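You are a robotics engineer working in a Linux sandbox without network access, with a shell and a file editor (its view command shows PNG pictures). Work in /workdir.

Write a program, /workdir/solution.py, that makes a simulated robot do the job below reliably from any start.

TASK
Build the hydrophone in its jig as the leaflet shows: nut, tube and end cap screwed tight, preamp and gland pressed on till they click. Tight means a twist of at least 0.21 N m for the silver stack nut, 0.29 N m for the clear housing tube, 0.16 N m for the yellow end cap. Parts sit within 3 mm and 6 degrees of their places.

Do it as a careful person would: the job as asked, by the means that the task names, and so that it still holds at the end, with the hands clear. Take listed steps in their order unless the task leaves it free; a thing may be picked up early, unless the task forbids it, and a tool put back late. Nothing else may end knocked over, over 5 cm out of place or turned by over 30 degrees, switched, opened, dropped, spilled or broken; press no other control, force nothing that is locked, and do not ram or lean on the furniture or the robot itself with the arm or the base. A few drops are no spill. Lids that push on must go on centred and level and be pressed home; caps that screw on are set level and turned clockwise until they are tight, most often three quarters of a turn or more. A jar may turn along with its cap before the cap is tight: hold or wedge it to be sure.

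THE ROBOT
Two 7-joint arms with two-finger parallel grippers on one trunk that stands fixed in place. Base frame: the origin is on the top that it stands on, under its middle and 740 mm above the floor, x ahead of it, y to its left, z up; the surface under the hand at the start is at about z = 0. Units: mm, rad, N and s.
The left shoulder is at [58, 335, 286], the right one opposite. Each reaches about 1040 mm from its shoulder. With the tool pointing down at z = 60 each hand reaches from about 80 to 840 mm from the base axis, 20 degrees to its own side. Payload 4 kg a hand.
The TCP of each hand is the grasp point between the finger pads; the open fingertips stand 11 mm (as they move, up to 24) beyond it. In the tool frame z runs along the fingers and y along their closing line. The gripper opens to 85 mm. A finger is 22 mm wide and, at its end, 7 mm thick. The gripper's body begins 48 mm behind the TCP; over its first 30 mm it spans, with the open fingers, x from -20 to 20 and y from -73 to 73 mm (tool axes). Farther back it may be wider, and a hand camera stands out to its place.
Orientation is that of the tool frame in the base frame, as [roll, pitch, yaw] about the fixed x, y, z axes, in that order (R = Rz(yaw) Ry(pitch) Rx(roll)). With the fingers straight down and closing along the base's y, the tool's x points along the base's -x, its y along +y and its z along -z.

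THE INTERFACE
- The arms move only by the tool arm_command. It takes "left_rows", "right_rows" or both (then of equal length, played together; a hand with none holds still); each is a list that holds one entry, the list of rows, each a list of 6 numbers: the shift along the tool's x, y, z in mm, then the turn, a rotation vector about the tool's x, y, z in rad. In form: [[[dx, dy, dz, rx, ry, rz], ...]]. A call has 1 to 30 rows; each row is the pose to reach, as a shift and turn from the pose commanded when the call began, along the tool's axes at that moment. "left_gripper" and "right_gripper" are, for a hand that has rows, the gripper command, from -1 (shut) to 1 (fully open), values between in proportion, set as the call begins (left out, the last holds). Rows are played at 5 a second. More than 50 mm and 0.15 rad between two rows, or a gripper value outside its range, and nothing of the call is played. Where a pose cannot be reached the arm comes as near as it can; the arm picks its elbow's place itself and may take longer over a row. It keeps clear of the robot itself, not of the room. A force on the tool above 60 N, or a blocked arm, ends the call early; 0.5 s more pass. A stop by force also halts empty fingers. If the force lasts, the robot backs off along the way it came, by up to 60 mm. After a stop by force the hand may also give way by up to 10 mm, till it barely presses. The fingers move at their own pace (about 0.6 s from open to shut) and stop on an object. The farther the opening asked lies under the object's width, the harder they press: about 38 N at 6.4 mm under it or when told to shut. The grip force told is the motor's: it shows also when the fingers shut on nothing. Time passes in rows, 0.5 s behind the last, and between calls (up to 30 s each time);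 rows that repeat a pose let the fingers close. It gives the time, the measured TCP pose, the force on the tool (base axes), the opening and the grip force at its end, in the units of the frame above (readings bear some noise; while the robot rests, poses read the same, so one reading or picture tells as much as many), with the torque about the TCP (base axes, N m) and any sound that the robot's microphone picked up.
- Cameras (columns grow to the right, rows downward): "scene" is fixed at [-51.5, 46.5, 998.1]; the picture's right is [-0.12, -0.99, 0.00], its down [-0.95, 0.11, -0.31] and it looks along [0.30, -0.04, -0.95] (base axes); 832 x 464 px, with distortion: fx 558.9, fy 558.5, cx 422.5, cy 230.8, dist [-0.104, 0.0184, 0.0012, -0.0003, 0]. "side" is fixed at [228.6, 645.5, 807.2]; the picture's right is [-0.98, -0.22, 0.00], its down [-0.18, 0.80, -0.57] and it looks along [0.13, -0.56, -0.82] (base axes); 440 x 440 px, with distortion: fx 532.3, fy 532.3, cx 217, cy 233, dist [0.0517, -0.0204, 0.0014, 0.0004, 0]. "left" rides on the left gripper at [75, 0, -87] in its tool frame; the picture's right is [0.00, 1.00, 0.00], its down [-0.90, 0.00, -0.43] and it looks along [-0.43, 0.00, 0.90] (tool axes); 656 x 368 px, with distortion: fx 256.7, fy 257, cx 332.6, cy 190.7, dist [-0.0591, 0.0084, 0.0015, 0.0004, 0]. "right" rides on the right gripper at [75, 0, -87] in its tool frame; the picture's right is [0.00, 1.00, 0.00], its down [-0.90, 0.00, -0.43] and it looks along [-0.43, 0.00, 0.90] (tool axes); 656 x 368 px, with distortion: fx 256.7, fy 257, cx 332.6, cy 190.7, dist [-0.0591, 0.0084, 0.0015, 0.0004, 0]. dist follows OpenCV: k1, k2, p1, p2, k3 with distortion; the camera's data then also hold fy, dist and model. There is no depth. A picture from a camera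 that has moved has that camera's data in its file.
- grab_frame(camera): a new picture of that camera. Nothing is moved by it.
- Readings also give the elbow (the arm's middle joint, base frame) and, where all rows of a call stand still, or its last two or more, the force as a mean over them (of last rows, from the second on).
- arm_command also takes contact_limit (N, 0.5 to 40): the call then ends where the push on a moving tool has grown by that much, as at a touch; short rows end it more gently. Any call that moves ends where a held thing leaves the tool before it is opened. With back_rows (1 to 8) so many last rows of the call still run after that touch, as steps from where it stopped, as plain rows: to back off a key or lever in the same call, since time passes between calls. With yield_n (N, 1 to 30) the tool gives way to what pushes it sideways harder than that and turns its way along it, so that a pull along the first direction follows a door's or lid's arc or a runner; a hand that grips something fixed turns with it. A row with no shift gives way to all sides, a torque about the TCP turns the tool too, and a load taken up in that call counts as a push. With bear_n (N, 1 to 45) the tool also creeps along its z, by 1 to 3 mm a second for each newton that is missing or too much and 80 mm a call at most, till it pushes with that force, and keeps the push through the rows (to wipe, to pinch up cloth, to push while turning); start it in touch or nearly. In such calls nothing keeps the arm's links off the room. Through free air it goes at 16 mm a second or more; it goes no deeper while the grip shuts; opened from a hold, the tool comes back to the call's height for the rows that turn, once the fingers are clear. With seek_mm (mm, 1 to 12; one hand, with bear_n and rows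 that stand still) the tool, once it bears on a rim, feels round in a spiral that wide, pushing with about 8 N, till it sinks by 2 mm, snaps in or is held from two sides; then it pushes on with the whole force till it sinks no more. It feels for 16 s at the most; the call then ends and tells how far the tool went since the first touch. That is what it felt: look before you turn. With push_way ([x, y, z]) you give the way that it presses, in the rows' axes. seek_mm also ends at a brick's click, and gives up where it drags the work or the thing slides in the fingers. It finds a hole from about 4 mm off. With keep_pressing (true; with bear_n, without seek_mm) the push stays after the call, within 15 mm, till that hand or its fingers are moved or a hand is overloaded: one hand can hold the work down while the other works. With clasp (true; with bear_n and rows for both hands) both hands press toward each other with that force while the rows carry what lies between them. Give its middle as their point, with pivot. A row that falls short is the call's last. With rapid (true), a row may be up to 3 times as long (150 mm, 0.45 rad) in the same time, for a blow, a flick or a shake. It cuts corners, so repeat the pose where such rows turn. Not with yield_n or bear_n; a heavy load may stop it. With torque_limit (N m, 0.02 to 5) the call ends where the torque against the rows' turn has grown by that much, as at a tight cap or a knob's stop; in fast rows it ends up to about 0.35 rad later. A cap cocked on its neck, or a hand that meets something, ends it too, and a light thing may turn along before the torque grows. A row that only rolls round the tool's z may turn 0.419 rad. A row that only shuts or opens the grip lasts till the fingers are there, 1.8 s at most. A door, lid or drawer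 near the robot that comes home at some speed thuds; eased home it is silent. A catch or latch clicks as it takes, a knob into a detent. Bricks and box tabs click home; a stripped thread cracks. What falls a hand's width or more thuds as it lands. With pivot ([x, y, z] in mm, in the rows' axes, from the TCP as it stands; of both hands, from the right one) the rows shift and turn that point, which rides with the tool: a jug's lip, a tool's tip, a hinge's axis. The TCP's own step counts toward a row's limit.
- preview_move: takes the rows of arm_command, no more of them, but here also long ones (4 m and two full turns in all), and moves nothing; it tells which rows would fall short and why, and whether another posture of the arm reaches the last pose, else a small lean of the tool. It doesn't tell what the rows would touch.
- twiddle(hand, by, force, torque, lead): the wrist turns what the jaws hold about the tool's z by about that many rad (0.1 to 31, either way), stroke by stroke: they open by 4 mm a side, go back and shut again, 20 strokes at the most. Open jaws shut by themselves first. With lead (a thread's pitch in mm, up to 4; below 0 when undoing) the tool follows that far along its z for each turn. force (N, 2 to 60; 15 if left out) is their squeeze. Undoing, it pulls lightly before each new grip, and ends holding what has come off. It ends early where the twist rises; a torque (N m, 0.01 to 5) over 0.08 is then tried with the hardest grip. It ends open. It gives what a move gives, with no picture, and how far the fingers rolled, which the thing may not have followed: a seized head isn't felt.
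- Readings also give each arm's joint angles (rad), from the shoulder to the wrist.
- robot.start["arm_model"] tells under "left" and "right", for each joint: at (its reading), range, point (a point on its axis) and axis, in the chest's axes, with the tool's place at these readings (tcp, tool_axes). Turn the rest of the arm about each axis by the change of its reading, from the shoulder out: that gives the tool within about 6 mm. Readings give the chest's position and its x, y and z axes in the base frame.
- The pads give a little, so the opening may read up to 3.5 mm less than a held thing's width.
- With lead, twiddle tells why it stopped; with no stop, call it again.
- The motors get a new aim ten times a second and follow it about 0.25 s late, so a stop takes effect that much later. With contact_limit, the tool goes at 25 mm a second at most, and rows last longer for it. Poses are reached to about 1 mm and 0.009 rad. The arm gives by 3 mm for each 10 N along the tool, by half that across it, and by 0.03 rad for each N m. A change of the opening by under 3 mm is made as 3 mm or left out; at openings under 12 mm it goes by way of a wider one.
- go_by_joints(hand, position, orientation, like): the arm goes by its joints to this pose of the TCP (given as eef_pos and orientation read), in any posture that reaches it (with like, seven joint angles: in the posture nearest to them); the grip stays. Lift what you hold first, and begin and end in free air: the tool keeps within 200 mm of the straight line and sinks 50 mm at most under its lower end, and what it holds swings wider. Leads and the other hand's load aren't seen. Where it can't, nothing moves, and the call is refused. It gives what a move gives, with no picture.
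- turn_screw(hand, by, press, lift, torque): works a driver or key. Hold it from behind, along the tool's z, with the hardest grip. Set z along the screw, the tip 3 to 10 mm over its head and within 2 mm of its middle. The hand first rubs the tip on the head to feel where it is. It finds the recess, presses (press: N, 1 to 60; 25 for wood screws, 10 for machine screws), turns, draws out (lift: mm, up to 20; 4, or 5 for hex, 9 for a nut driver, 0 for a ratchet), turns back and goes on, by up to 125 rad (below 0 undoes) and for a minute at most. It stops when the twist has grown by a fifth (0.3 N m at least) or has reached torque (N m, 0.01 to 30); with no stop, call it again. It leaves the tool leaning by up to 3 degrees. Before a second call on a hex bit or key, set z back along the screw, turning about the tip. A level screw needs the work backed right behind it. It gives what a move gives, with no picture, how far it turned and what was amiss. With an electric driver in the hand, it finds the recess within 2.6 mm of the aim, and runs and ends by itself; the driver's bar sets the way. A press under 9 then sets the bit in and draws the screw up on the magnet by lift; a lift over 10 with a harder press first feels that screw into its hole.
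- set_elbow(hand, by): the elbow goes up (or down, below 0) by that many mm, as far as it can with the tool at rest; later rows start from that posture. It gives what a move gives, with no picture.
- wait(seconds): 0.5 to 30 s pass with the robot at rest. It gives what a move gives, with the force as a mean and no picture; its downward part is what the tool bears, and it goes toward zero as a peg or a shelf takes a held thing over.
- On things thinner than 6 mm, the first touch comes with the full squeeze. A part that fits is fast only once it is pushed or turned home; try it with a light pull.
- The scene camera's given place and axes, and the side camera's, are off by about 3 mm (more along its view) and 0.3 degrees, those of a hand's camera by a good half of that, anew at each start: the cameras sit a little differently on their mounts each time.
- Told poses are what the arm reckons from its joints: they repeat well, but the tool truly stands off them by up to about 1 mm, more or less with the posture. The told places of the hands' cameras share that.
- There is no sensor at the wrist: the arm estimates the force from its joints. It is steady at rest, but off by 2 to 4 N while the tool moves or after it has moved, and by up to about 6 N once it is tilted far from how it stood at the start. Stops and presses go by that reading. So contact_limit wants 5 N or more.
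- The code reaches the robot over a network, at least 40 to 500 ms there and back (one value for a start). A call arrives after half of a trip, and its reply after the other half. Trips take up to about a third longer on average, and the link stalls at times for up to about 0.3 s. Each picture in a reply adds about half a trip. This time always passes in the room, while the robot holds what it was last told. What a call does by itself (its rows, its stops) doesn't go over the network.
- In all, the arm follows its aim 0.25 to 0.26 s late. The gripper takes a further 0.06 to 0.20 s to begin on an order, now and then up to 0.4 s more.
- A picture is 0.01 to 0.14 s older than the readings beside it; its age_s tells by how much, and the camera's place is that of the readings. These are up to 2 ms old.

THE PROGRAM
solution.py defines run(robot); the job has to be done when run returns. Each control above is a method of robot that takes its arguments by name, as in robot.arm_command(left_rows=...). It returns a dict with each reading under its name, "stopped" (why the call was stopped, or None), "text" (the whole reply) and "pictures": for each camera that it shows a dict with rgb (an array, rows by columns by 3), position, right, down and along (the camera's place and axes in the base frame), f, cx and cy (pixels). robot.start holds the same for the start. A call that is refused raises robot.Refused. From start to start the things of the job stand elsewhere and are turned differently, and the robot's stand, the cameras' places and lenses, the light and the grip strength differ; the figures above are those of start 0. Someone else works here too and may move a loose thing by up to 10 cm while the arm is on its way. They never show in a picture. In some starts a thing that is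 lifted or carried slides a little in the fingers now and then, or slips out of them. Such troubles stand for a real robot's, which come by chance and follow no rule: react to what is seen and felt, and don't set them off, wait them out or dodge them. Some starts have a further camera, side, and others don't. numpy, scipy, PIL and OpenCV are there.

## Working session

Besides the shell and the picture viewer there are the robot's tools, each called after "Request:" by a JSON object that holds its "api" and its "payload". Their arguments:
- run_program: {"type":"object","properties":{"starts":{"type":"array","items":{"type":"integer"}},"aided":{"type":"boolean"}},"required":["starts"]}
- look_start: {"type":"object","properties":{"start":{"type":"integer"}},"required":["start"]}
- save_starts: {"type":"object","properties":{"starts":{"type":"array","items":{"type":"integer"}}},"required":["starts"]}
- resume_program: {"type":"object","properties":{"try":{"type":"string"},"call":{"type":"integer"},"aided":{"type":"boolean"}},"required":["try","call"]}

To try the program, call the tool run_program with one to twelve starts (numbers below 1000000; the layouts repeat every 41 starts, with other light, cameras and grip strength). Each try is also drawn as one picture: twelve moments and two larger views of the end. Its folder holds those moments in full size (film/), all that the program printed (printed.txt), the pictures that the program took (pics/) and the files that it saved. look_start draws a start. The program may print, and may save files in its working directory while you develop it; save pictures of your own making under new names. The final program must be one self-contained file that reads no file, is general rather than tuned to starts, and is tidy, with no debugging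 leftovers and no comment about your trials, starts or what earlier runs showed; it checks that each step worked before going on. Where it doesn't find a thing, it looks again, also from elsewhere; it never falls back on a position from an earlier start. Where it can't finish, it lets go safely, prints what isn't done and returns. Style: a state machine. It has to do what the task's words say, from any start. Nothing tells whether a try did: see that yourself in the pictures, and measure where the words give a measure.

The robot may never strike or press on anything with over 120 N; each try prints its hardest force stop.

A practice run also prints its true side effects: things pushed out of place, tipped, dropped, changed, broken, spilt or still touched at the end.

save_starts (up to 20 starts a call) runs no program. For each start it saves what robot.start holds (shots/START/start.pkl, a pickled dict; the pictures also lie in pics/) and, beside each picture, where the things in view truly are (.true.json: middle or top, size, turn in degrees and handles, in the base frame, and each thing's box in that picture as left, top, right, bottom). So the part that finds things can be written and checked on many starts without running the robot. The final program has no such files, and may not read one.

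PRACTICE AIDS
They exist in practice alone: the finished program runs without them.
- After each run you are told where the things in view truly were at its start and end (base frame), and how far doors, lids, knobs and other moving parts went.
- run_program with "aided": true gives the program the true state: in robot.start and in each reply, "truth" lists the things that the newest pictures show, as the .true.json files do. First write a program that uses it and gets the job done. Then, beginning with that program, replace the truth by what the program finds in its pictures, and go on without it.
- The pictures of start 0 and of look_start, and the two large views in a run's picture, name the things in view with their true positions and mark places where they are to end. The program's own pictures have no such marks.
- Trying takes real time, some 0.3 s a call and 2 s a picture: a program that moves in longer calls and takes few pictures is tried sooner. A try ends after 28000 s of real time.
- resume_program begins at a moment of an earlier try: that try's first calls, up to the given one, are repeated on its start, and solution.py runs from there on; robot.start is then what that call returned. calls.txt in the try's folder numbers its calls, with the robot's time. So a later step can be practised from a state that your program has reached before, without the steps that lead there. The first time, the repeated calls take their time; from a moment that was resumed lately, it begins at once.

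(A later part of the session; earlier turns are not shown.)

```bash
cd /workdir; pkill -f "python -" ; ls; wc -l src/*; cat build.sh; cat /tmp/a0.txt | tail -20
```

```text
__pycache__
build.sh
collect.py
colours.pkl
devkit.py
devlib.py
exp.py
gt.pkl
harness.py
hydro.py
lay.py
lg.sh
lgn.sh
mont.py
mounts.pkl
pics
rig.py
runs
shotlib.py
shots
solution.py
src
start0
sub.py
t
v
vis.py
   162 src/a_geometry.py
   133 src/b_body.py
   172 src/c_arm.py
   233 src/d_kit.py
   308 src/e_plans.py
   291 src/f_sight.py
   201 src/g_eyes.py
   160 src/h_stock.py
    74 src/i_hands.py
   403 src/j_job.py
  2137 total
#!/bin/sh
cd /workdir && cat src/*.py > hydro.py
2 sleeve edge [-67. 391.   6.] 90 l12>A r>A r>A l>A [LOOP]
4 piezo ring lean [-19. 183.  22.] 36 l36*>A r
30 seal ring edge [ 94. 156.  37.] 90 l*>A r*>A r*>A r*>A [LOOP]
40 contact ring edge [-102. -129.   28.] 90 r*>L r35>U r
50 stack nut edge [-202. -142.   14.] 90 l12>L l35>U r
62 sleeve edge [-63. 262.  15.] 90 l24*>A r>A l>A l>A [LOOP]
64 piezo ring edge [-28. 192.  26.] 90 l*>L l35>U l
126 contact ring lean [-16. -94.  21.] 30 [NONE]
128 piezo ring edge [-89. 219.  26.] 90 l28*>L l35>U r
130 contact ring edge [-96. -98.  28.] 90 r>L r35>U r
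{True: 76, False: 4}
```

```bash
cd /workdir; cat src/d_kit.py src/e_plans.py
```

```text
# ---------------------------------------------------------------- the kit and its leaflet

@dataclass(frozen=True)
class Band:
    """A slice of a round thing, between two heights and two radii; a cone loses `taper` on its way up."""
    paint: str
    low: float
    high: float
    inner: float
    outer: float
    taper: float = 0.0

    def corners(self):
        return [(self.inner, self.low), (self.outer, self.low), (self.outer - self.taper, self.high),
                (self.inner, self.high)]

    def lifted(self, rise):
        return replace(self, low=self.low + rise, high=self.high + rise)


@dataclass(frozen=True)
class Kind:
    """A round part. Heights count from its middle along its axis, which points up once it is fitted."""
    name: str
    bands: tuple                # what is seen of it; it is spotted by the first band's paint
    width: float                # what the pads close on
    hold: tuple                 # the heights that the pads cover when they come along the axis
    waist: tuple                # the same when they come from the side
    slants: tuple = (0,)        # angles between fingers and axis with which it can be fitted
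    wall: float = 0.0           # a soft ring is pinched by its wall, at this radius
    either_way: bool = False    # both ends are alike
    stands: bool = True

    @cached_property
    def radius(self):
        return max(band.outer for band in self.bands)

    @cached_property
    def half(self):
        return max(-band.low for band in self.bands)

    @property
    def opening(self):
        """How far the fingers open to take it or let it go."""
        return min(self.width + (8 if self.wall else 16), FULL_OPENING)


def ring(name, paint, inner, outer, half, **grip):
    return Kind(name, (Band(paint, -half, half, inner, outer),), either_way=True,
                **{"width": 2 * outer, "waist": (-half, half), **grip})


SEAL = ring("seal ring", "red", 23, 28.4, 2.5, width=5, hold=(-2.5, 2.5), slants=(38,), wall=26)
SLEEVE = ring("sleeve", "blue", 3.4, 6, 22.5, hold=(6.5, 22.5), waist=(0, 20))
PIEZO = ring("piezo ring", "cream", 6.5, 17, 4, hold=(-3.2, 4))
COPPER = ring("contact ring", "copper", 6.5, 19, 2.5, hold=(-3, 2.5))
WEIGHT = ring("tail weight", "brass", 3.5, 19, 7, hold=(-5, 7))
NUT = Kind("stack nut", (Band("silver", -3.8, 7, 3.2, 13.9), Band("silver", -7, -3.8, 3.2, 11)),
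           width=27.8, hold=(-4, 7), waist=(-4, 7))
PREAMP = Kind("preamp", (Band("green", -9, 7, 2, 17), Band("brass", 7, 9, 2, 5)),
              width=34, hold=(-6, 7), waist=(-9, 7))
TUBE = Kind("housing tube", (Band("dark", -56, -42, 23.3, 27.7), Band("clear", -42, 46, 23.3, 26),
                             Band("dark", 46, 56, 22.5, 24.4)), width=53, hold=(26, 56), waist=(6, 28))
CAP = Kind("end cap", (Band("yellow", 2, 10, 5.1, 28.9), Band("yellow", -10, 2, 25, 28.9)),
           width=58, hold=(-6, 10), waist=(-10, 10))
GLAND = Kind("cable gland", (Band("black", -10.5, 3.5, 0, 9), Band("black", 3.5, 19.5, 0, 6.5, 2.8),
                             Band("gilt", -19.5, -10.5, 0, 5)),
             width=18.5, hold=(-8.5, 3.5), waist=(-8.5, 13.5), slants=(0, 90), stands=False)


@dataclass(frozen=True)
class Step:
    """One part of the build. Heights are those of the part's middle over the bench."""
    kind: Kind
    rest: float                 # how far down the hand can put it
    home: float                 # where it ends
    twist: float = 0.0          # the least twist that makes it tight (N m)
    pitch: float = 0.0
    push: float = 0.0           # the force that makes it click (N)


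STEPS = (Step(SEAL, 41, 21.5), Step(SLEEVE, 56.5, 56.5),
         *(Step(kind, z, z) for kind, z in zip((PIEZO, COPPER) * 4, np.arange(38, 78, 6.5))),
         Step(WEIGHT, 87.5, 87.2), Step(NUT, 108, 101.4, twist=0.21, pitch=1.0), Step(PREAMP, 128, 117.7, push=20),
         Step(TUBE, 84.4, 80, twist=0.29, pitch=1.5), Step(CAP, 140.6, 136, twist=0.16, pitch=1.5),
         Step(GLAND, 163, 157.2, push=24))


@dataclass(frozen=True, eq=False)
class Part:
    kind: Kind
    at: np.ndarray
    axis: np.ndarray

    @property
    def tilt(self):
        return angle_between(self.axis, UP)

    @cached_property
    def pose(self):
        return Pose(self.at, turn(across(self.axis) * self.tilt))

    @property
    def body(self):
        return Cylinder(self.at - self.kind.half * self.axis, self.at + self.kind.half * self.axis, self.kind.radius)

    @property
    def depth(self):
        """How far its lowest point is under its middle."""
        return self.kind.half * abs(self.axis[2]) + self.kind.radius * math.sin(self.tilt)

    def points(self):
        return self.body.points()

    def seen_from(self, tool):
        return Part(self.kind, tool.to_local(self.at), self.axis @ tool.axes)

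    def carried_to(self, tool):
        return Part(self.kind, tool.to_world(self.at), tool.axes @ self.axis)


BOARD_TOP, PLATE_TOP, BOSS_TOP, ROD_TOP = 9.0, 20.0, 34.0, 123.0
JIG_HALF = 49.0
BOARD_FROM, BOARD_TO = vec(-138, -300, -20), vec(162, 300, BOARD_TOP)
TABLE_FROM, TABLE_TO = vec(-385, -630), vec(330, 590)
PEDESTALS = ((5, 170), (5, 240), (-70, 170), (-70, 240), (5, -105), (-70, -105), (-70, -175))
CROSS, PIN, BUSH = vec(90, 120, 0), vec(0, 110, 0), vec(95, -215, 0)
HOLDER_TOP = 17.0
LEAFLET_WIDTH, LEAFLET_HEIGHT, LEAFLET_SLOPE = 420.0, 297.0, rad(27)
TRAVEL_HEIGHT = 82.0      # nothing that lies loose on the bench is as high as this


@dataclass
class Bench:
    """What is known of the work place."""
    mast_top: np.ndarray        # the end of the camera mast between the arms
    jig: np.ndarray = None      # the rod's axis, at the height of the bench
    leaflet: Pose = None        # the middle of its lower edge, with z up along the sheet
    loose: list = field(default_factory=list)       # the parts that are not yet on the work
    felt: list = field(default_factory=list)        # obstacles that were felt where nothing was seen
    done: int = 0               # how many steps of the build are done
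    put_on: bool = False        # the part of the present step has been let go on the work

    @property
    def step(self):
        return STEPS[self.done]

    def step_of(self, kind):
        return next(step for step in STEPS[self.done:] if step.kind is kind)

    def box(self, low, high):
        return Box.between(self.jig + low, self.jig + high)

    def floor(self, points, margin=0.0):
        """The height of the jig, the board or the bench under the points."""
        beside = (points - self.jig)[..., :2]
        on_board = np.maximum(BOARD_FROM[:2] - beside, beside - BOARD_TO[:2]).max(-1) <= margin
        return np.where(np.abs(beside).max(-1) <= JIG_HALF + margin, PLATE_TOP, BOARD_TOP * on_board)

    def is_on_holder(self, part):
        beside = (part.at - self.jig)[:2]
        return np.linalg.norm(vec(*PEDESTALS) - beside, axis=1).min() < 6 or np.linalg.norm(CROSS[:2] - beside) < 12

    def props_up(self, part):
        """Whether there is something at the part's rim that it may lean on."""
        points = part.points()
        return not self.is_on_holder(part) and (np.ptp(self.floor(points)) > 0 or clearance(points, self.holders()) < 3)

    def laid(self, part):
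        """The part as it comes to rest at its place: flat, tipped over the board's edge, or lying."""
        kind, way, rise = part.kind, unit(part.axis * vec(1, 1, 0)), abs(part.axis[2])
        if rise < 0.45:
            span = 0.85 * max(kind.half, kind.radius)
            back, front = self.floor(part.at + np.outer((-span, span), way))
            axis = unit(2 * span * way + UP * (front - back))
            return Part(kind, at_height(part.at, (back + front) / 2 + kind.radius), axis)
        lowest = part.at + kind.radius * way * np.sign(part.axis[2])
        floor = HOLDER_TOP if rise > 0.99 and self.is_on_holder(part) else self.floor(lowest)
        return replace(part, at=at_height(part.at, floor + part.depth))

    def on_holders(self):
        """The rings as they lie on the holders that the board has for them."""
        places = [(SEAL, *CROSS[:2])] + [(PIEZO if y > 0 else COPPER, x, y) for x, y in PEDESTALS]
        return [Part(kind, self.jig + vec(x, y, HOLDER_TOP + kind.half), UP) for kind, x, y in places]

    def built(self):
        newest = [Part(self.step.kind, self.jig + UP * self.step.rest, UP)] if self.put_on else []
        return [Part(step.kind, self.jig + UP * step.home, UP) for step in STEPS[:self.done]] + newest

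    def work(self):
        """What stands in the jig."""
        foot = [Cylinder.standing(self.jig, 22, BOSS_TOP, PLATE_TOP), Cylinder.standing(self.jig, 3, ROD_TOP, BOSS_TOP)]
        return foot + [part.body for part in self.built()]

    def work_top(self):
        return max(body.head[2] for body in self.work())

    def holders(self):
        arms = [self.box(CROSS - half, CROSS + half + UP * HOLDER_TOP) for half in (vec(34, 3, 0), vec(3, 34, 0))]
        return arms + [self.box(vec(-JIG_HALF, -JIG_HALF, 0), vec(JIG_HALF, JIG_HALF, PLATE_TOP)),
                       Cylinder.standing(self.jig + PIN, 3, 22), Cylinder.standing(self.jig + BUSH, 14, 20),
                       *(Cylinder.standing(self.jig + vec(x, y, 0), 10, 20) for x, y in PEDESTALS)]

    def trunk(self):
        """The robot's stands, with the camera mast between its arms."""
        return [Cylinder.standing(0 * UP, 58, 60), Cylinder(vec(-20, 0, 100), self.mast_top, 28),
                *(Cylinder.standing(shoulder(side), 56, 340) for side in SIDES)]

    def room(self):
        """The leaflet behind the board, the walls with the window sill, and the robot's trunk."""
        sheet = vec(40, LEAFLET_WIDTH / 2, LEAFLET_HEIGHT / 2)
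        return [Box(Pose(self.leaflet.to_world(sheet * vec(1, 0, 1)), self.leaflet.axes), sheet + 3),
                self.box(vec(405, -2000, -500), vec(900, 2000, 2000)),
                self.box(vec(345, -2000, 310), vec(900, 2000, 2000)),
                self.box(vec(-2000, -1200, -500), vec(900, -650, 2000)),
                Box.between((-70, -36, 0), (82, 36, 135)), *self.trunk()]

    def obstacles(self, but=None):
        """Everything but the floor."""
        parts = [part.body for part in self.loose if part is not but]
        return self.work() + self.holders() + self.room() + self.felt + parts

    def tall_things(self):
        return self.work() + [part.body for part in self.loose if part.points()[:, 2].max() > TRAVEL_HEIGHT - 20]

    def travel_obstacles(self):
        low_things = self.box(vec(-2000, -2000, -500), vec(2000, 2000, TRAVEL_HEIGHT - 20))
        return [low_things] + self.tall_things() + self.room()

    def is_clear(self, points, obstacles, margin):
        return (points[:, 2] - self.floor(points)).min() > 0.5 and clearance(points, obstacles, margin) >= margin


# ---------------------------------------------------------------- where the hand goes

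YAWS = np.array([turn(UP * rad(degrees)) for degrees in range(0, 360, 15)])
LEANS = (0, 12, -12, 24, -24, 35, -35, 45, -45)
FLOOR_GAP = 1.2           # the fingertips stay this far over what a part lies on
STEEPEST_SET_DOWN = rad(92)


class Lay(Enum):
    """How a part that can't go on directly is set down, to be taken again: the tilt of its axis."""
    UPRIGHT = 0.0
    LYING = math.pi / 2
    ANYHOW = None         # as it comes, with the fingers straight down


@dataclass
class Pinch:
    """A way to pinch a part: the line on it that the pads should cover, and the tool orientations for that."""
    part: Part
    line: np.ndarray
    axes: np.ndarray
    width: float
    opening: float
    wall: float = 0.0


@dataclass(eq=False)
class Grasp:
    side: str
    pose: Pose
    pinch: Pinch
    cost: float

    @cached_property
    def held(self):
        return self.pinch.part.seen_from(self.pose)

    @cached_property
    def hover(self):
        """The pose from which the hand comes in."""
        lowest = self.pose.to_world(hand_points(self.pinch.opening))[:, 2].min()
        way = self.pose.axes[:, 2]
        return self.pose.moved(way * max(TRAVEL_HEIGHT - lowest, 45) / way[2])


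def fits_directly(held):
    """Whether a part that is held like this can go straight onto the work."""
    slant = math.degrees(angle_between(held.axis, -UP))
    return abs(held.axis[1]) < 0.3 and any(abs(slant - allowed) < 1 for allowed in held.kind.slants)


def raised(pose, points, height):
    """The pose, lifted till none of its points is below that height."""
    return pose.moved(UP * max(height - pose.to_world(points)[:, 2].min(), 0))


def axes_closing_along(closing, ways, leans):
    """Tool orientations with the fingers along these ways, and with these leans from the steepest way."""
    steepest = unit(closing * closing[2] - UP)
    leaning = [turn(closing * rad(lean)) @ steepest for lean in leans]
    ways = ways + [way for way in leaning if all(way @ other < math.cos(rad(3)) for other in ways)]
    return [np.column_stack([np.cross(closing, way), closing, way]) for way in ways if way[2] < -0.64]


def pinches(part, cramped):
    """The ways to pinch a part; in a cramped place also those that grip it less well."""
    kind, flat = part.kind, abs(part.axis[2]) > math.cos(rad(40))
    gap = 7 if cramped else kind.opening - kind.width
    spins = range(0, 360, 15) if flat else [end + roll for end in (0, 180) for roll in (0, 15, -15, 28, -28)]
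    for turned in [part, replace(part, axis=-part.axis)][:1 + (kind.either_way and not flat)]:
        axes = []
        for spin in spins:
            closing = turn(turned.axis * rad(spin)) @ across(turned.axis)
            level = abs(closing[2]) < 0.03
            if level or flat or cramped:
                ways = [turn(closing * rad(slant)) @ -turned.axis for s in kind.slants for slant in {s, -s}]
                axes += axes_closing_along(closing, ways, LEANS if not kind.wall and (level or not flat) else ())
        span = kind.hold if flat and turned.axis[2] > 0 else kind.waist
        line = turned.at + np.linspace(*span, 16)[:, None] * turned.axis
        room = kind.half - span[1]
        for shift in (0, room, -room, -2 * room) if cramped and room > 5 else (0,):
            for wall in {kind.wall, -kind.wall} if axes else ():
                yield Pinch(turned, line + shift * turned.axis, np.array(axes), kind.width, kind.width + gap, wall)
    if cramped and abs(part.axis[2]) < 0.65 and 2 * kind.half + gap < FULL_OPENING:
        axes = np.array(axes_closing_along(part.axis, [], LEANS) + axes_closing_along(-part.axis, [], LEANS))
        level, rim = across(part.axis), max(kind.radius - 8, 0)
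        upward = np.cross(part.axis, level)
        for aside, rise in ((0, 0), (6, 0), (-6, 0), (0, rim), (0.7 * rim, 0.7 * rim), (-0.7 * rim, 0.7 * rim)):
            line = part.at + aside * level + (rise + np.linspace(-1, 2, 16)[:, None]) * upward
            yield Pinch(part, line, axes, 2 * kind.half, 2 * kind.half + gap)


def place_pads(bench, pinch):
    """For each orientation, the TCP that covers the pinch's line best, and the share that it covers."""
    tip, axes, middle = tip_reach(pinch.width), pinch.axes, pinch.line.mean(0)
    along = np.abs(axes[:, :, 2] @ (pinch.line[-1] - middle))
    crosswise = np.linalg.norm(np.cross(axes[:, :, 2], pinch.part.axis), axis=1)
    if pinch.wall:
        offsets, depth = -7.5 * np.sign(axes[:, 2, :1]), along + 2.5
    else:
        offsets = np.tile(vec(0, 2.5, -2.5, 5, -5, 7, -7), (len(axes), 1))
        depth = along + min(pinch.part.kind.radius, 9) * crosswise
    places = np.stack(np.broadcast_arrays(offsets, pinch.wall, tip - depth[:, None]), -1)
    at = middle - np.einsum("nij,nkj->nki", axes, places)
    edges = ((pinch.width / 2, tip), (pinch.width / 2 + 7, tip), (pinch.opening / 2 + 7, tip_reach(pinch.opening)))
    corners = np.array([[(x, side * y, z) for x in (PAD_HALF, -PAD_HALF) for y, z in edges] for side in (1, -1)])
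    corners = at[:, :, None, None] + np.einsum("nij,fcj->nfci", axes, corners)[:, None]
    lack = (bench.floor(corners, 1).max(-1) + FLOOR_GAP - corners[..., 2].min(-1)).max(-1).clip(0)
    upward = unit(UP - axes[:, :, 1] * axes[:, 2:, 1])
    at = at + (upward / upward[:, 2:])[:, None] * lack[..., None]
    local = np.einsum("nkpi,nij->nkpj", pinch.line - at[:, :, None], axes)
    covered = (np.abs(local[..., 0]) < PAD_HALF + 0.1) & (local[..., 2] < tip + 0.1 - 1.5 * crosswise[:, None, None])
    shares = covered.mean(-1) - np.abs(local[..., 0].mean(-1)) / 60
    return at[np.arange(len(at)), shares.argmax(1)], shares.max(1)


def crossing(bench, side, places):
    """A cost for reaching over to the other arm's side."""
    return np.maximum(-SIDES[side] * (places[..., 1] - bench.jig[1]) - 40, 0) / 200


def find_grasps(bench, part, hands, cramped):
    """All grasps of the part that are in reach, best first; hands tells how each tool stands now."""
    grasps = []
    for pinch in pinches(part, cramped):
        at, cover = place_pads(bench, pinch)
        fingers = pinch.axes[:, :, 2]
        for side, now in hands.items():
            slack = np.min([posture(side, p, pinch.axes).slack for p in (at, at - 75 * fingers, at + 80 * UP)], 0)
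            costs = (strain(slack) + 2 * (1 - cover) + np.arccos(np.minimum(-fingers[:, 2], 1)) ** 2
                     + 2 * np.abs(pinch.axes[:, 2, 1]) + np.linalg.norm(pinch.line.mean(0) - part.at) / 60
                     + crossing(bench, side, part.at)
                     + 0.08 * np.linalg.norm(rotvec_of(now.axes.T @ pinch.axes), axis=1))
            grasps += [Grasp(side, Pose(at[i], pinch.axes[i]), pinch, costs[i])
                       for i in np.flatnonzero((slack > 0) & (cover > 0.3))]
    return sorted(grasps, key=lambda grasp: grasp.cost)


def has_room(grasp, obstacles, gap):
    """Whether the open fingers keep that gap from the obstacles on their way in, and the housing some more."""
    fingers, housing = finger_points(grasp.pinch.opening), housing_points(grasp.pinch.opening)
    if grasp.pose.to_world(housing)[:, 2].min() < BOARD_TOP + 10:
        return False
    return all(clearance(p.to_world(fingers), obstacles, gap) >= gap
               and clearance(p.to_world(housing), obstacles, gap + 5) >= gap + 5
               for p in (grasp.pose.towards(grasp.hover, share) for share in (0, 1, 0.25, 0.5)))


def resting_axes(held, lay):
    """Tool orientations, one for each yaw, that lay the held part like that."""
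    if lay is Lay.ANYHOW:
        return YAWS @ TOOL_DOWN
    aims = [vec(sign * math.sin(lay.value), 0, math.cos(lay.value)) for sign in (1, -1)]
    options = [shortest_turn(TOOL_DOWN @ held.axis, aim) @ TOOL_DOWN for aim in aims]
    return YAWS @ min(options, key=lambda axes: axes[2, 2])


def holding(held, axes, at, axis):
    """The tool pose, turned least from those axes, that holds the part at that place with its axis that way."""
    axes = shortest_turn(axes @ held.axis, axis) @ axes
    return Pose(at - axes @ held.at, axes)


def upright_poses(side, at, now):
    """Poses at that place with the fingers down, the easiest first."""
    axes = YAWS @ TOOL_DOWN
    costs = strain(posture(side, at, axes).slack) + 0.1 * np.linalg.norm(rotvec_of(now.axes.T @ axes), axis=1)
    return [Pose(at, axes[i]) for i in np.argsort(costs)]


def entry_height(bench, kind):
    """The height of a part's middle as it waits over the work."""
    return bench.work_top() + kind.half + 12


def fit_poses(bench, side, held, now):
    """Tool poses that hold the part over the work with a free way down, best first."""
    step, top = bench.step_of(held.kind), entry_height(bench, held.kind)
    points = hand_points(held.kind.opening)
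    obstacles = bench.obstacles()[len(bench.work()):] + waiting_arm(side)
    options = []
    for axes in resting_axes(held, Lay.UPRIGHT):
        pose = Pose(bench.jig + UP * top - axes @ held.at, axes)
        slack = postures(side, [pose.moved(UP * 30), pose, pose.moved(UP * (step.home - top))]).slack.min()
        if slack > 0:
            options.append((strain(slack) + 0.1 * np.linalg.norm(rotvec_of(now.axes.T @ axes)), pose))
    for _, pose in sorted(options, key=lambda option: option[0]):
        path = [pose.moved(UP * (z - top)).to_world(points) for z in np.linspace(top, max(step.rest, 40), 4)]
        if all(bench.is_clear(p, obstacles, 8) for p in path):
            yield pose


def free_spots(bench, part):
    """Level places with room for the part, on the board or beside it."""
    x, y = np.meshgrid(np.arange(-190, 130, 30.0), np.arange(-440, 441, 30.0))
    spots = bench.jig + np.column_stack([x.ravel(), y.ravel(), np.zeros(x.size)])
    size = math.hypot(part.kind.radius, part.kind.half * (part.kind is not TUBE))
    spots[:, 2] = bench.floor(spots)
    room = np.min([o.distance(spots + UP * 6) for o in bench.obstacles(but=part)], 0) - size
    level = bench.floor(spots, size + 8) == spots[:, 2]
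    inside = bench.box(BOARD_FROM + vec(size + 8, size + 8, 0), BOARD_TO - vec(size + 8, size + 8, 0))
    level &= (spots[:, 2] == 0) | (inside.distance(spots * vec(1, 1, 0)) <= 0)
    free = level & (room > 16) & (spots[:, 2] < PLATE_TOP)
    return spots[free], room[free]


def set_down_poses(bench, part, side, held, lay):
    """Tool poses that set the held part down like that, best first. A flat part may drop the last bit."""
    kind = held.kind
    spots, room = free_spots(bench, part)
    axes = resting_axes(held, lay)
    turned = Pose(0 * UP, axes[0])
    resting = held.carried_to(turned)
    tips, housing = (turned.to_world(points)[:, 2].min() - resting.at[2] + resting.depth
                     for points in (finger_points(kind.width), housing_points(FULL_OPENING)))
    drop = max(0.6 - tips, 0)
    if drop > (5 if lay is not Lay.ANYHOW and kind.half > kind.radius else 16):
        return
    at = (spots + UP * (resting.depth + drop))[:, None] - axes @ held.at
    slack = np.minimum(posture(side, at, axes).slack, posture(side, at + UP * 90, axes).slack)
    from_above = np.max([posture(s, spots + UP * 2 * kind.half, YAWS[:, None] @ TOOL_DOWN).slack for s in SIDES], (0, 1))
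    liked_room, liked_distance = (90, 340) if kind is TUBE else (45, 0)
    costs = strain(slack) + (strain(from_above) + crossing(bench, side, spots) - np.minimum(room, liked_room) / 45
                             + np.abs(np.linalg.norm(spots - bench.jig, axis=1) - liked_distance) / 300)[:, None]
    costs[(slack < 0.03) | (spots[:, 2:] + drop + housing < BOARD_TOP + 10)] = math.inf
    obstacles, points = bench.obstacles(but=part) + waiting_arm(side), hand_points(kind.opening)
    used = Counter()
    for index in np.argsort(costs, axis=None)[:min(300, np.isfinite(costs).sum())]:
        place, yaw = divmod(index, len(axes))
        pose = Pose(at[place, yaw], axes[yaw])
        if used[place] < 2 and all(bench.is_clear(p.to_world(points), obstacles, 10) for p in (pose, pose.moved(UP * 70))):
            used[place] += 1
            yield pose


def plan_picks(bench, part, hands, regrasps=2):
    """Ways to take the part, best first: a grasp, and how to set it down if it can't go on directly."""
    obstacles = {side: bench.obstacles(but=part) + waiting_arm(side) for side in hands}

    @cache
    def grasps(cramped):
        return find_grasps(bench, part, hands, cramped) if regrasps > 1 or not cramped else []

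    def roomy(options, gap):
        return (grasp for grasp in options if has_room(grasp, obstacles[grasp.side], gap))

    def direct(cramped):
        for gap in (6, 2):
            for grasp in roomy((grasp for grasp in grasps(cramped) if fits_directly(grasp.held)), gap):
                if any(fit_poses(bench, grasp.side, grasp.held, grasp.pose)):
                    yield grasp, None

    def staged(cramped, lay):
        leans = {grasp: angle_between(resting_axes(grasp.held, lay)[0][:, 2], -UP) for grasp in grasps(cramped)}
        ranked = sorted((g for g in leans if leans[g] < STEEPEST_SET_DOWN), key=lambda g: g.cost + 0.7 * leans[g] ** 2)
        for grasp in islice(roomy(ranked, 2), 4 * regrasps):
            if any(useful_set_downs(bench, part, grasp.side, grasp.held, lay, hands)):
                yield grasp, lay

    for tight in (False, True):
        yield from direct(tight)
        if regrasps > 0 and part.kind.stands:
            yield from staged(tight, Lay.UPRIGHT)
    if regrasps > 1:
        for tight in (False, True) if part.tilt > rad(45) else ():
            yield from staged(tight, Lay.LYING)
        for tight, least_gap in ((False, 2), (True, 2), (True, -1.5)):
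            yield from ((grasp, Lay.ANYHOW) for grasp in roomy(grasps(tight), least_gap))


def useful_set_downs(bench, part, side, held, lay, hands):
    """The set-down poses from which the part can be taken again in a better way."""
    rest = replace(bench, loose=[other for other in bench.loose if other is not part])
    for pose in islice(set_down_poses(bench, part, side, held, lay), 0, 8, 2):
        placed = rest.laid(held.carried_to(pose))
        if any(plan_picks(rest, placed, hands, regrasps=int(lay is Lay.LYING and part.kind.stands))):
            yield pose


def view_poses(bench, side, target, liked_axes, slant, taken=()):
    """Tool poses from which the open hand's camera sees the target at that slant from above, best first.
    They keep away from the camera places that were taken before."""
    axes = np.concatenate([[liked_axes]] + [YAWS @ tool_axes(0, rad(lean)) for lean in (0, -20, 20, 38)])
    turning = np.linalg.norm(rotvec_of(liked_axes.T @ axes), axis=1)
    options = []
    for distance, (x, y) in product((165, 205, 260), ((-0.2, 0.36), (-0.2, -0.36), (-0.3, 0), (-0.85, 0))):
        sight = axes @ unit(vec(x, y, 1))
        at = target - axes @ CAMERA_IN_TOOL - distance * sight
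        slack = posture(side, at, axes).slack
        costs = strain(slack) / 2 + 3 * np.abs(np.arccos(-sight[:, 2]) - slant) + distance / 150 + 0.3 * turning
        for place in taken:
            costs += 2 * np.maximum(sight @ unit(target - place) - 0.8, 0) / 0.2
        options += [(costs[i], Pose(at[i], axes[i])) for i in np.flatnonzero(slack > 0)]
    obstacles = bench.travel_obstacles()
    screens = [body for body in bench.tall_things() if body.distance(target) > 20]
    for _, pose in sorted(options, key=lambda option: option[0]):
        line = np.linspace(pose.to_world(CAMERA_IN_TOOL), target, 20)
        if clearance(pose.to_world(hand_envelope()), obstacles) > 12 and clearance(line, screens) > 5:
            yield pose


def survey_poses(bench, side):
    """Tool poses over the work, turned all round, in which the hand's camera sees most of the board."""
    for roll, height, shift in ((45, 150, 75), (45, 175, 0), (135, 175, 0), (225, 175, 0), (315, 175, 0), (225, 150, 75)):
        axes = tool_axes(bearing(bench.jig - shoulder(side)) - SIDES[side] * rad(roll))
        yield Pose(bench.jig + UP * (height + bench.work_top() - ROD_TOP) - shift * axes[:, 0], axes)
```

```bash
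cd /workdir; cat src/h_stock.py src/i_hands.py
```

```text
# ---------------------------------------------------------------- keeping track of the parts

SURE, FAINT = 0.45, 0.22      # scores of a match that leaves no doubt, and of one that is hardly a match


def showing(views, part):
    """The pictures that show the part's place, the nearest last."""
    shown = [view for view in views if view.shows(part.points()).mean() > 0.7]
    return sorted(shown, key=lambda view: view.scale(part.at) * -unit(part.at - view.camera.at)[2])


def follow(bench, views, part):
    """Fits a part anew in the two nearest pictures that show its place. Returns its score and the part."""
    views = showing(views, part)[-2:]
    if not views:
        return 0.0, part
    _, pixel = match(views[-1], shape_of(part.kind), part.pose, 7 * views[-1].scale(part.at), coarseness(views[-1], part))
    return refine(bench, views, seen_at(views[-1], part, pixel))


def overlap(one, other):
    return min(one.body.distance(other.at), other.body.distance(one.at)) < 3


def is_credible(bench, score, part):
    """Whether a new sighting is to be believed; the board's holders look much like rings."""
    on_bush = np.linalg.norm((part.at - bench.jig - BUSH)[:2]) < 8 and part.kind.radius < 25
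    return score > (SURE if bench.is_on_holder(part) and part.kind is not SEAL else FAINT) and not on_bush


def take_stock(bench, views, around, radius, wanted=None):
    """Brings the loose parts within the radius round a place up to date; returns the score of each that is seen."""
    seen = [part for part in bench.loose if np.linalg.norm((part.at - around)[:2]) < radius and showing(views, part)]
    kept = [part for part in bench.loose if part not in seen]
    places = Counter(step.kind for step in STEPS[bench.done:]) - Counter(part.kind for part in kept)
    places |= Counter(part.kind for part in seen) | Counter([wanted] if wanted else [])
    sightings = []
    for part in seen:
        score, fitted = follow(bench, views, part)
        if score > FAINT or part.kind is not wanted:
            sightings.append((score, fitted if score > FAINT else part))

    def best():
        chosen = {}
        for score, part in sorted(sightings, key=lambda sighting: -sighting[0]):
            if (sum(other.kind is part.kind for other in chosen) < places[part.kind]
                    and not any(overlap(part, other) for other in [*chosen, *kept])):
                chosen[part] = score
        return chosen

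    for kind, view in product(places, views):
        anew = kind is wanted and view is views[0]
        sure = [part for part, score in best().items() if score > SURE and not (anew and part.kind is kind)]
        if sum(part.kind is kind for part in sure) < places[kind]:
            for score, part in spot(bench, view.without(part.points() for part in sure), kind, around, radius):
                score, part = follow(bench, views, part) if score > FAINT / 2 and len(views) > 1 else (score, part)
                if is_credible(bench, score - 0.08 * (kind is not wanted), part):
                    sightings.append((score, part))
    scores = best()
    bench.loose = kept + list(scores)
    return scores


def find_again(view, part):
    """Where a part that was fitted before lies in a new picture; None if it is not there any more."""
    shape = shape_of(part.kind)
    _, pixel = match(view, shape, part.pose, 4 * view.scale(part.at), coarseness(view, part))
    spread = vec(3, 3, 0.1, 1e-3, 1e-3, 0.03)
    pose = fit([view], shape, seen_at(view, part, pixel).pose, spread, part.pose)
    found = Part(part.kind, pose.at, pose.axes[:, 2])
    same = np.linalg.norm(found.at - part.at) < 4 and angle_between(found.axis, part.axis) < rad(5)
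    return found if same and match(view, shape, pose)[0] > FAINT else None


def find_held(view, tool, held):
    """How the part really sits between the pads, where it may have slid or swung, or sag if it is soft."""
    shape, soft = shape_of(held.kind), bool(held.kind.wall)
    pads = held.at * vec(1, 0, 1) if soft else UP * (tip_reach(held.kind.width) - 6)
    rough, give = coarseness(view, held.carried_to(tool)), 0.1 if soft else 0.01

    def sighting(swing, slide, sag):
        swung = turn(vec(0, rad(swing), 0)) @ turn(np.cross(held.axis, vec(0, rad(sag), 0)))
        guess = Part(held.kind, pads + swung @ (held.at - pads), swung @ held.axis).carried_to(tool)
        pose = fit([view], shape, guess.pose.moved(-UP * slide), vec(0.7, 0.3, 1.2, give, 0.04, give), frame=tool.axes,
                   reaches=(rough + 2, rough + 2, 3, 2, 2, 1.5))
        scores = vec(*(match(view, shape, pose, painted=painted)[0] for painted in (True, False)))
        return scores, Part(held.kind, pose.at, pose.axes[:, 2]).seen_from(tool)

    scores, part = sighting(0, 0, 0)
    if scores.min() < SURE:
        ways = (product(range(-24, 25, 6), (-2, 1, 4), (-10, 0, 10)) if soft
                else product(range(-40, 41, 8), (-3, 0, 4, 8), (0,)))
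        rival_scores, rival = max((sighting(*way) for way in ways), key=lambda option: option[0].sum())
        if (rival_scores > np.maximum(scores + 0.12, 0.3)).all():
            return rival
    return part if scores[1] > FAINT / 2 else held


def find_rod(view, done, rod):
    """The axis of the work as this picture shows it, from where it was seen before."""
    return fit([view], work_shape(done), Pose(rod, np.eye(3)), np.r_[0.7, 0.7, 0.2, LEVEL]).at * vec(1, 1, 0)


def find_on_work(view, done, rod):
    """The part of the present step as it sits on the work; None if it is not there."""
    step = STEPS[done]
    shape = Shape(step.kind.bands, screens=tuple(band.lifted(-step.home) for band in work_bands(done)))
    heights = np.arange(step.home - 2, max(step.rest + 8, ROD_TOP + step.kind.half + 2), 1.5)
    poses = [Pose(rod + UP * z, np.eye(3)) for z in heights]
    poses = [max(poses, key=lambda p: match(view, shape, p, 2, 2)[0])]
    if step.kind.wall:
        poses += [Part(step.kind, rod + vec(0, 0, step.home + 7) + 2 * way, unit(UP + 0.28 * way)).pose
                  for way in map(heading, np.radians(range(0, 360, 30)))]
    spread = vec(1.5, 1.5, 3, 0.08, 0.08, 1e-4) if step.kind.wall else vec(0.4, 0.4, 3, 0.03, 0.03, 1e-4)
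    pose = max((fit([view], shape, p, spread, reaches=(4, 3, 2, 1.5)) for p in poses),
               key=lambda p: match(view, shape, p)[0])
    return Part(step.kind, pose.at, pose.axes[:, 2]) if match(view, shape, pose)[0] > FAINT else None


class Eyes:
    """The cameras, with what has been learnt of their mounts and colours."""

    def __init__(self, robot, arms, bench):
        self.robot, self.arms, self.bench = robot, arms, bench
        self.fixed = sorted(set(robot.start["pictures"]) - set(SIDES))
        self.mounts, self.whites = {}, {}

    def grab(self, camera):
        """A new picture, with the robot's own body marked as hiding things."""
        picture = self.robot.grab_frame(camera=camera)["pictures"][camera]
        told = Pose(vec(*picture["position"]), np.column_stack([picture[way] for way in ("right", "down", "along")]))
        pose = corrected(told, self.mounts.get(camera, np.zeros(6)))
        if camera not in self.whites and self.bench.jig is not None:
            board = self.bench.jig + flat_grid(BOARD_FROM, BOARD_TO, 10, BOARD_TOP).reshape(-1, 3)
            self.whites[camera] = View(picture, pose, 1).balance(board)
        view = View(picture, pose, self.whites.get(camera, 1))
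        for arm in self.arms.values():
            if arm.side == camera:
                view = view.without(arm.pose.to_world(points) for points in jaw_points(arm.width))
            else:
                view = view.without_limbs(arm.links())
        return view

    def of_bench(self, view):
        """The picture with the leaflet, the work and the robot's stands marked as hiding things."""
        sheet = block_points((0, -LEAFLET_WIDTH / 2 - 3, 0), (1, LEAFLET_WIDTH / 2 + 3, LEAFLET_HEIGHT + 10), 40)
        bodies = [body.points() for body in self.bench.work()]
        return view.without([self.bench.leaflet.to_world(sheet)] + bodies).without_limbs(self.bench.trunk())

    def find_bench(self):
        """Finds the board and the leaflet with the first camera that shows both; returns that camera."""
        for camera in self.fixed + list(SIDES):
            self.bench.jig = find_board(self.grab(camera))
            if self.bench.jig is not None:
                self.bench.leaflet = find_leaflet(self.grab(camera), self.bench.jig)
                if self.bench.leaflet is not None:
                    return camera
        raise Trouble("the board with its leaflet is not to be seen")


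# ---------------------------------------------------------------- both hands on the bench

def loaded_hand(load):
    """Points round the hand and the part that it holds, if any, in the tool frame."""
    return hand_envelope() if load is None else np.vstack([hand_envelope(), load.points()])


class Hands:
    """Moves the two arms about the bench, one at a time, while the other waits at its side."""

    def __init__(self, robot, bench):
        readings = dict(robot.start)
        self.arms = {side: Arm(robot, side, readings) for side in SIDES}
        self.bench = bench

    def other(self, arm):
        return next(other for other in self.arms.values() if other is not arm)

    def nearest(self, place):
        return self.arms["left" if place[1] > 0 else "right"]

    def tools(self):
        return {side: arm.aim for side, arm in self.arms.items()}

    def unwind(self, arm):
        """Takes the arm to its waiting place by its joints, whatever posture it is in."""
        pose = PARKED[arm.side]
        arm.call("go_by_joints", hand=arm.side, position=pose.at.tolist(), like=PARKED_JOINTS,
                 orientation=Rotation.from_matrix(pose.axes).as_euler("xyz").tolist())
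        arm.aim = arm.pose

    def park(self, arm):
        if np.linalg.norm(arm.aim.at - PARKED[arm.side].at) > 10 and not self.move(arm, PARKED[arm.side]):
            arm.run([arm.aim.moved(UP * max(PARKED[arm.side].at[2] - arm.aim.at[2], 1))])
            self.unwind(arm)

    def travel(self, arm, goal, load=None, opening=None):
        """Takes the hand to the goal after the other has made room; tells whether there was a way."""
        self.park(self.other(arm))
        if self.move(arm, goal, load, opening):
            return True
        for yaw in (90, 180, 270):
            halfway = Pose(vec(370, 200 * SIDES[arm.side], 280), tool_axes(rad(yaw)))
            if any(self.routes(arm, halfway, goal, load)) and self.move(arm, halfway, load):
                return self.move(arm, goal, load, opening)
        return False

    def routes(self, arm, start, goal, load):
        obstacles = self.bench.travel_obstacles() + self.other(arm).links()
        return find_routes(arm.side, start, goal, loaded_hand(load), obstacles)

    def rise(self, arm, load=None, step=25.0):
        """Goes straight up till the hand and its load are over all that stands near."""
        points, obstacles = arm.aim.to_world(loaded_hand(load)), self.bench.tall_things()
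        lift = max(TRAVEL_HEIGHT - points[:, 2].min(), 0)
        while clearance(points + UP * lift, obstacles) < 12:
            lift += 4
        if lift > 3:
            arm.run([arm.aim.moved(UP * lift)], step)

    def move(self, arm, goal, load=None, opening=None):
        for route in islice(self.routes(arm, arm.aim, goal, load), 3):
            if arm.can_follow(route):
                arm.run(route, 40 if load is None else 32, opening)
                self.raise_elbow(arm)
                return True
        return False

    def raise_elbow(self, arm):
        sag = posture(arm.side, arm.aim.at, arm.aim.axes).elbow[2] - arm.read("elbow")[2]
        if sag > 45:
            arm.call("set_elbow", hand=arm.side, by=float(sag))
```

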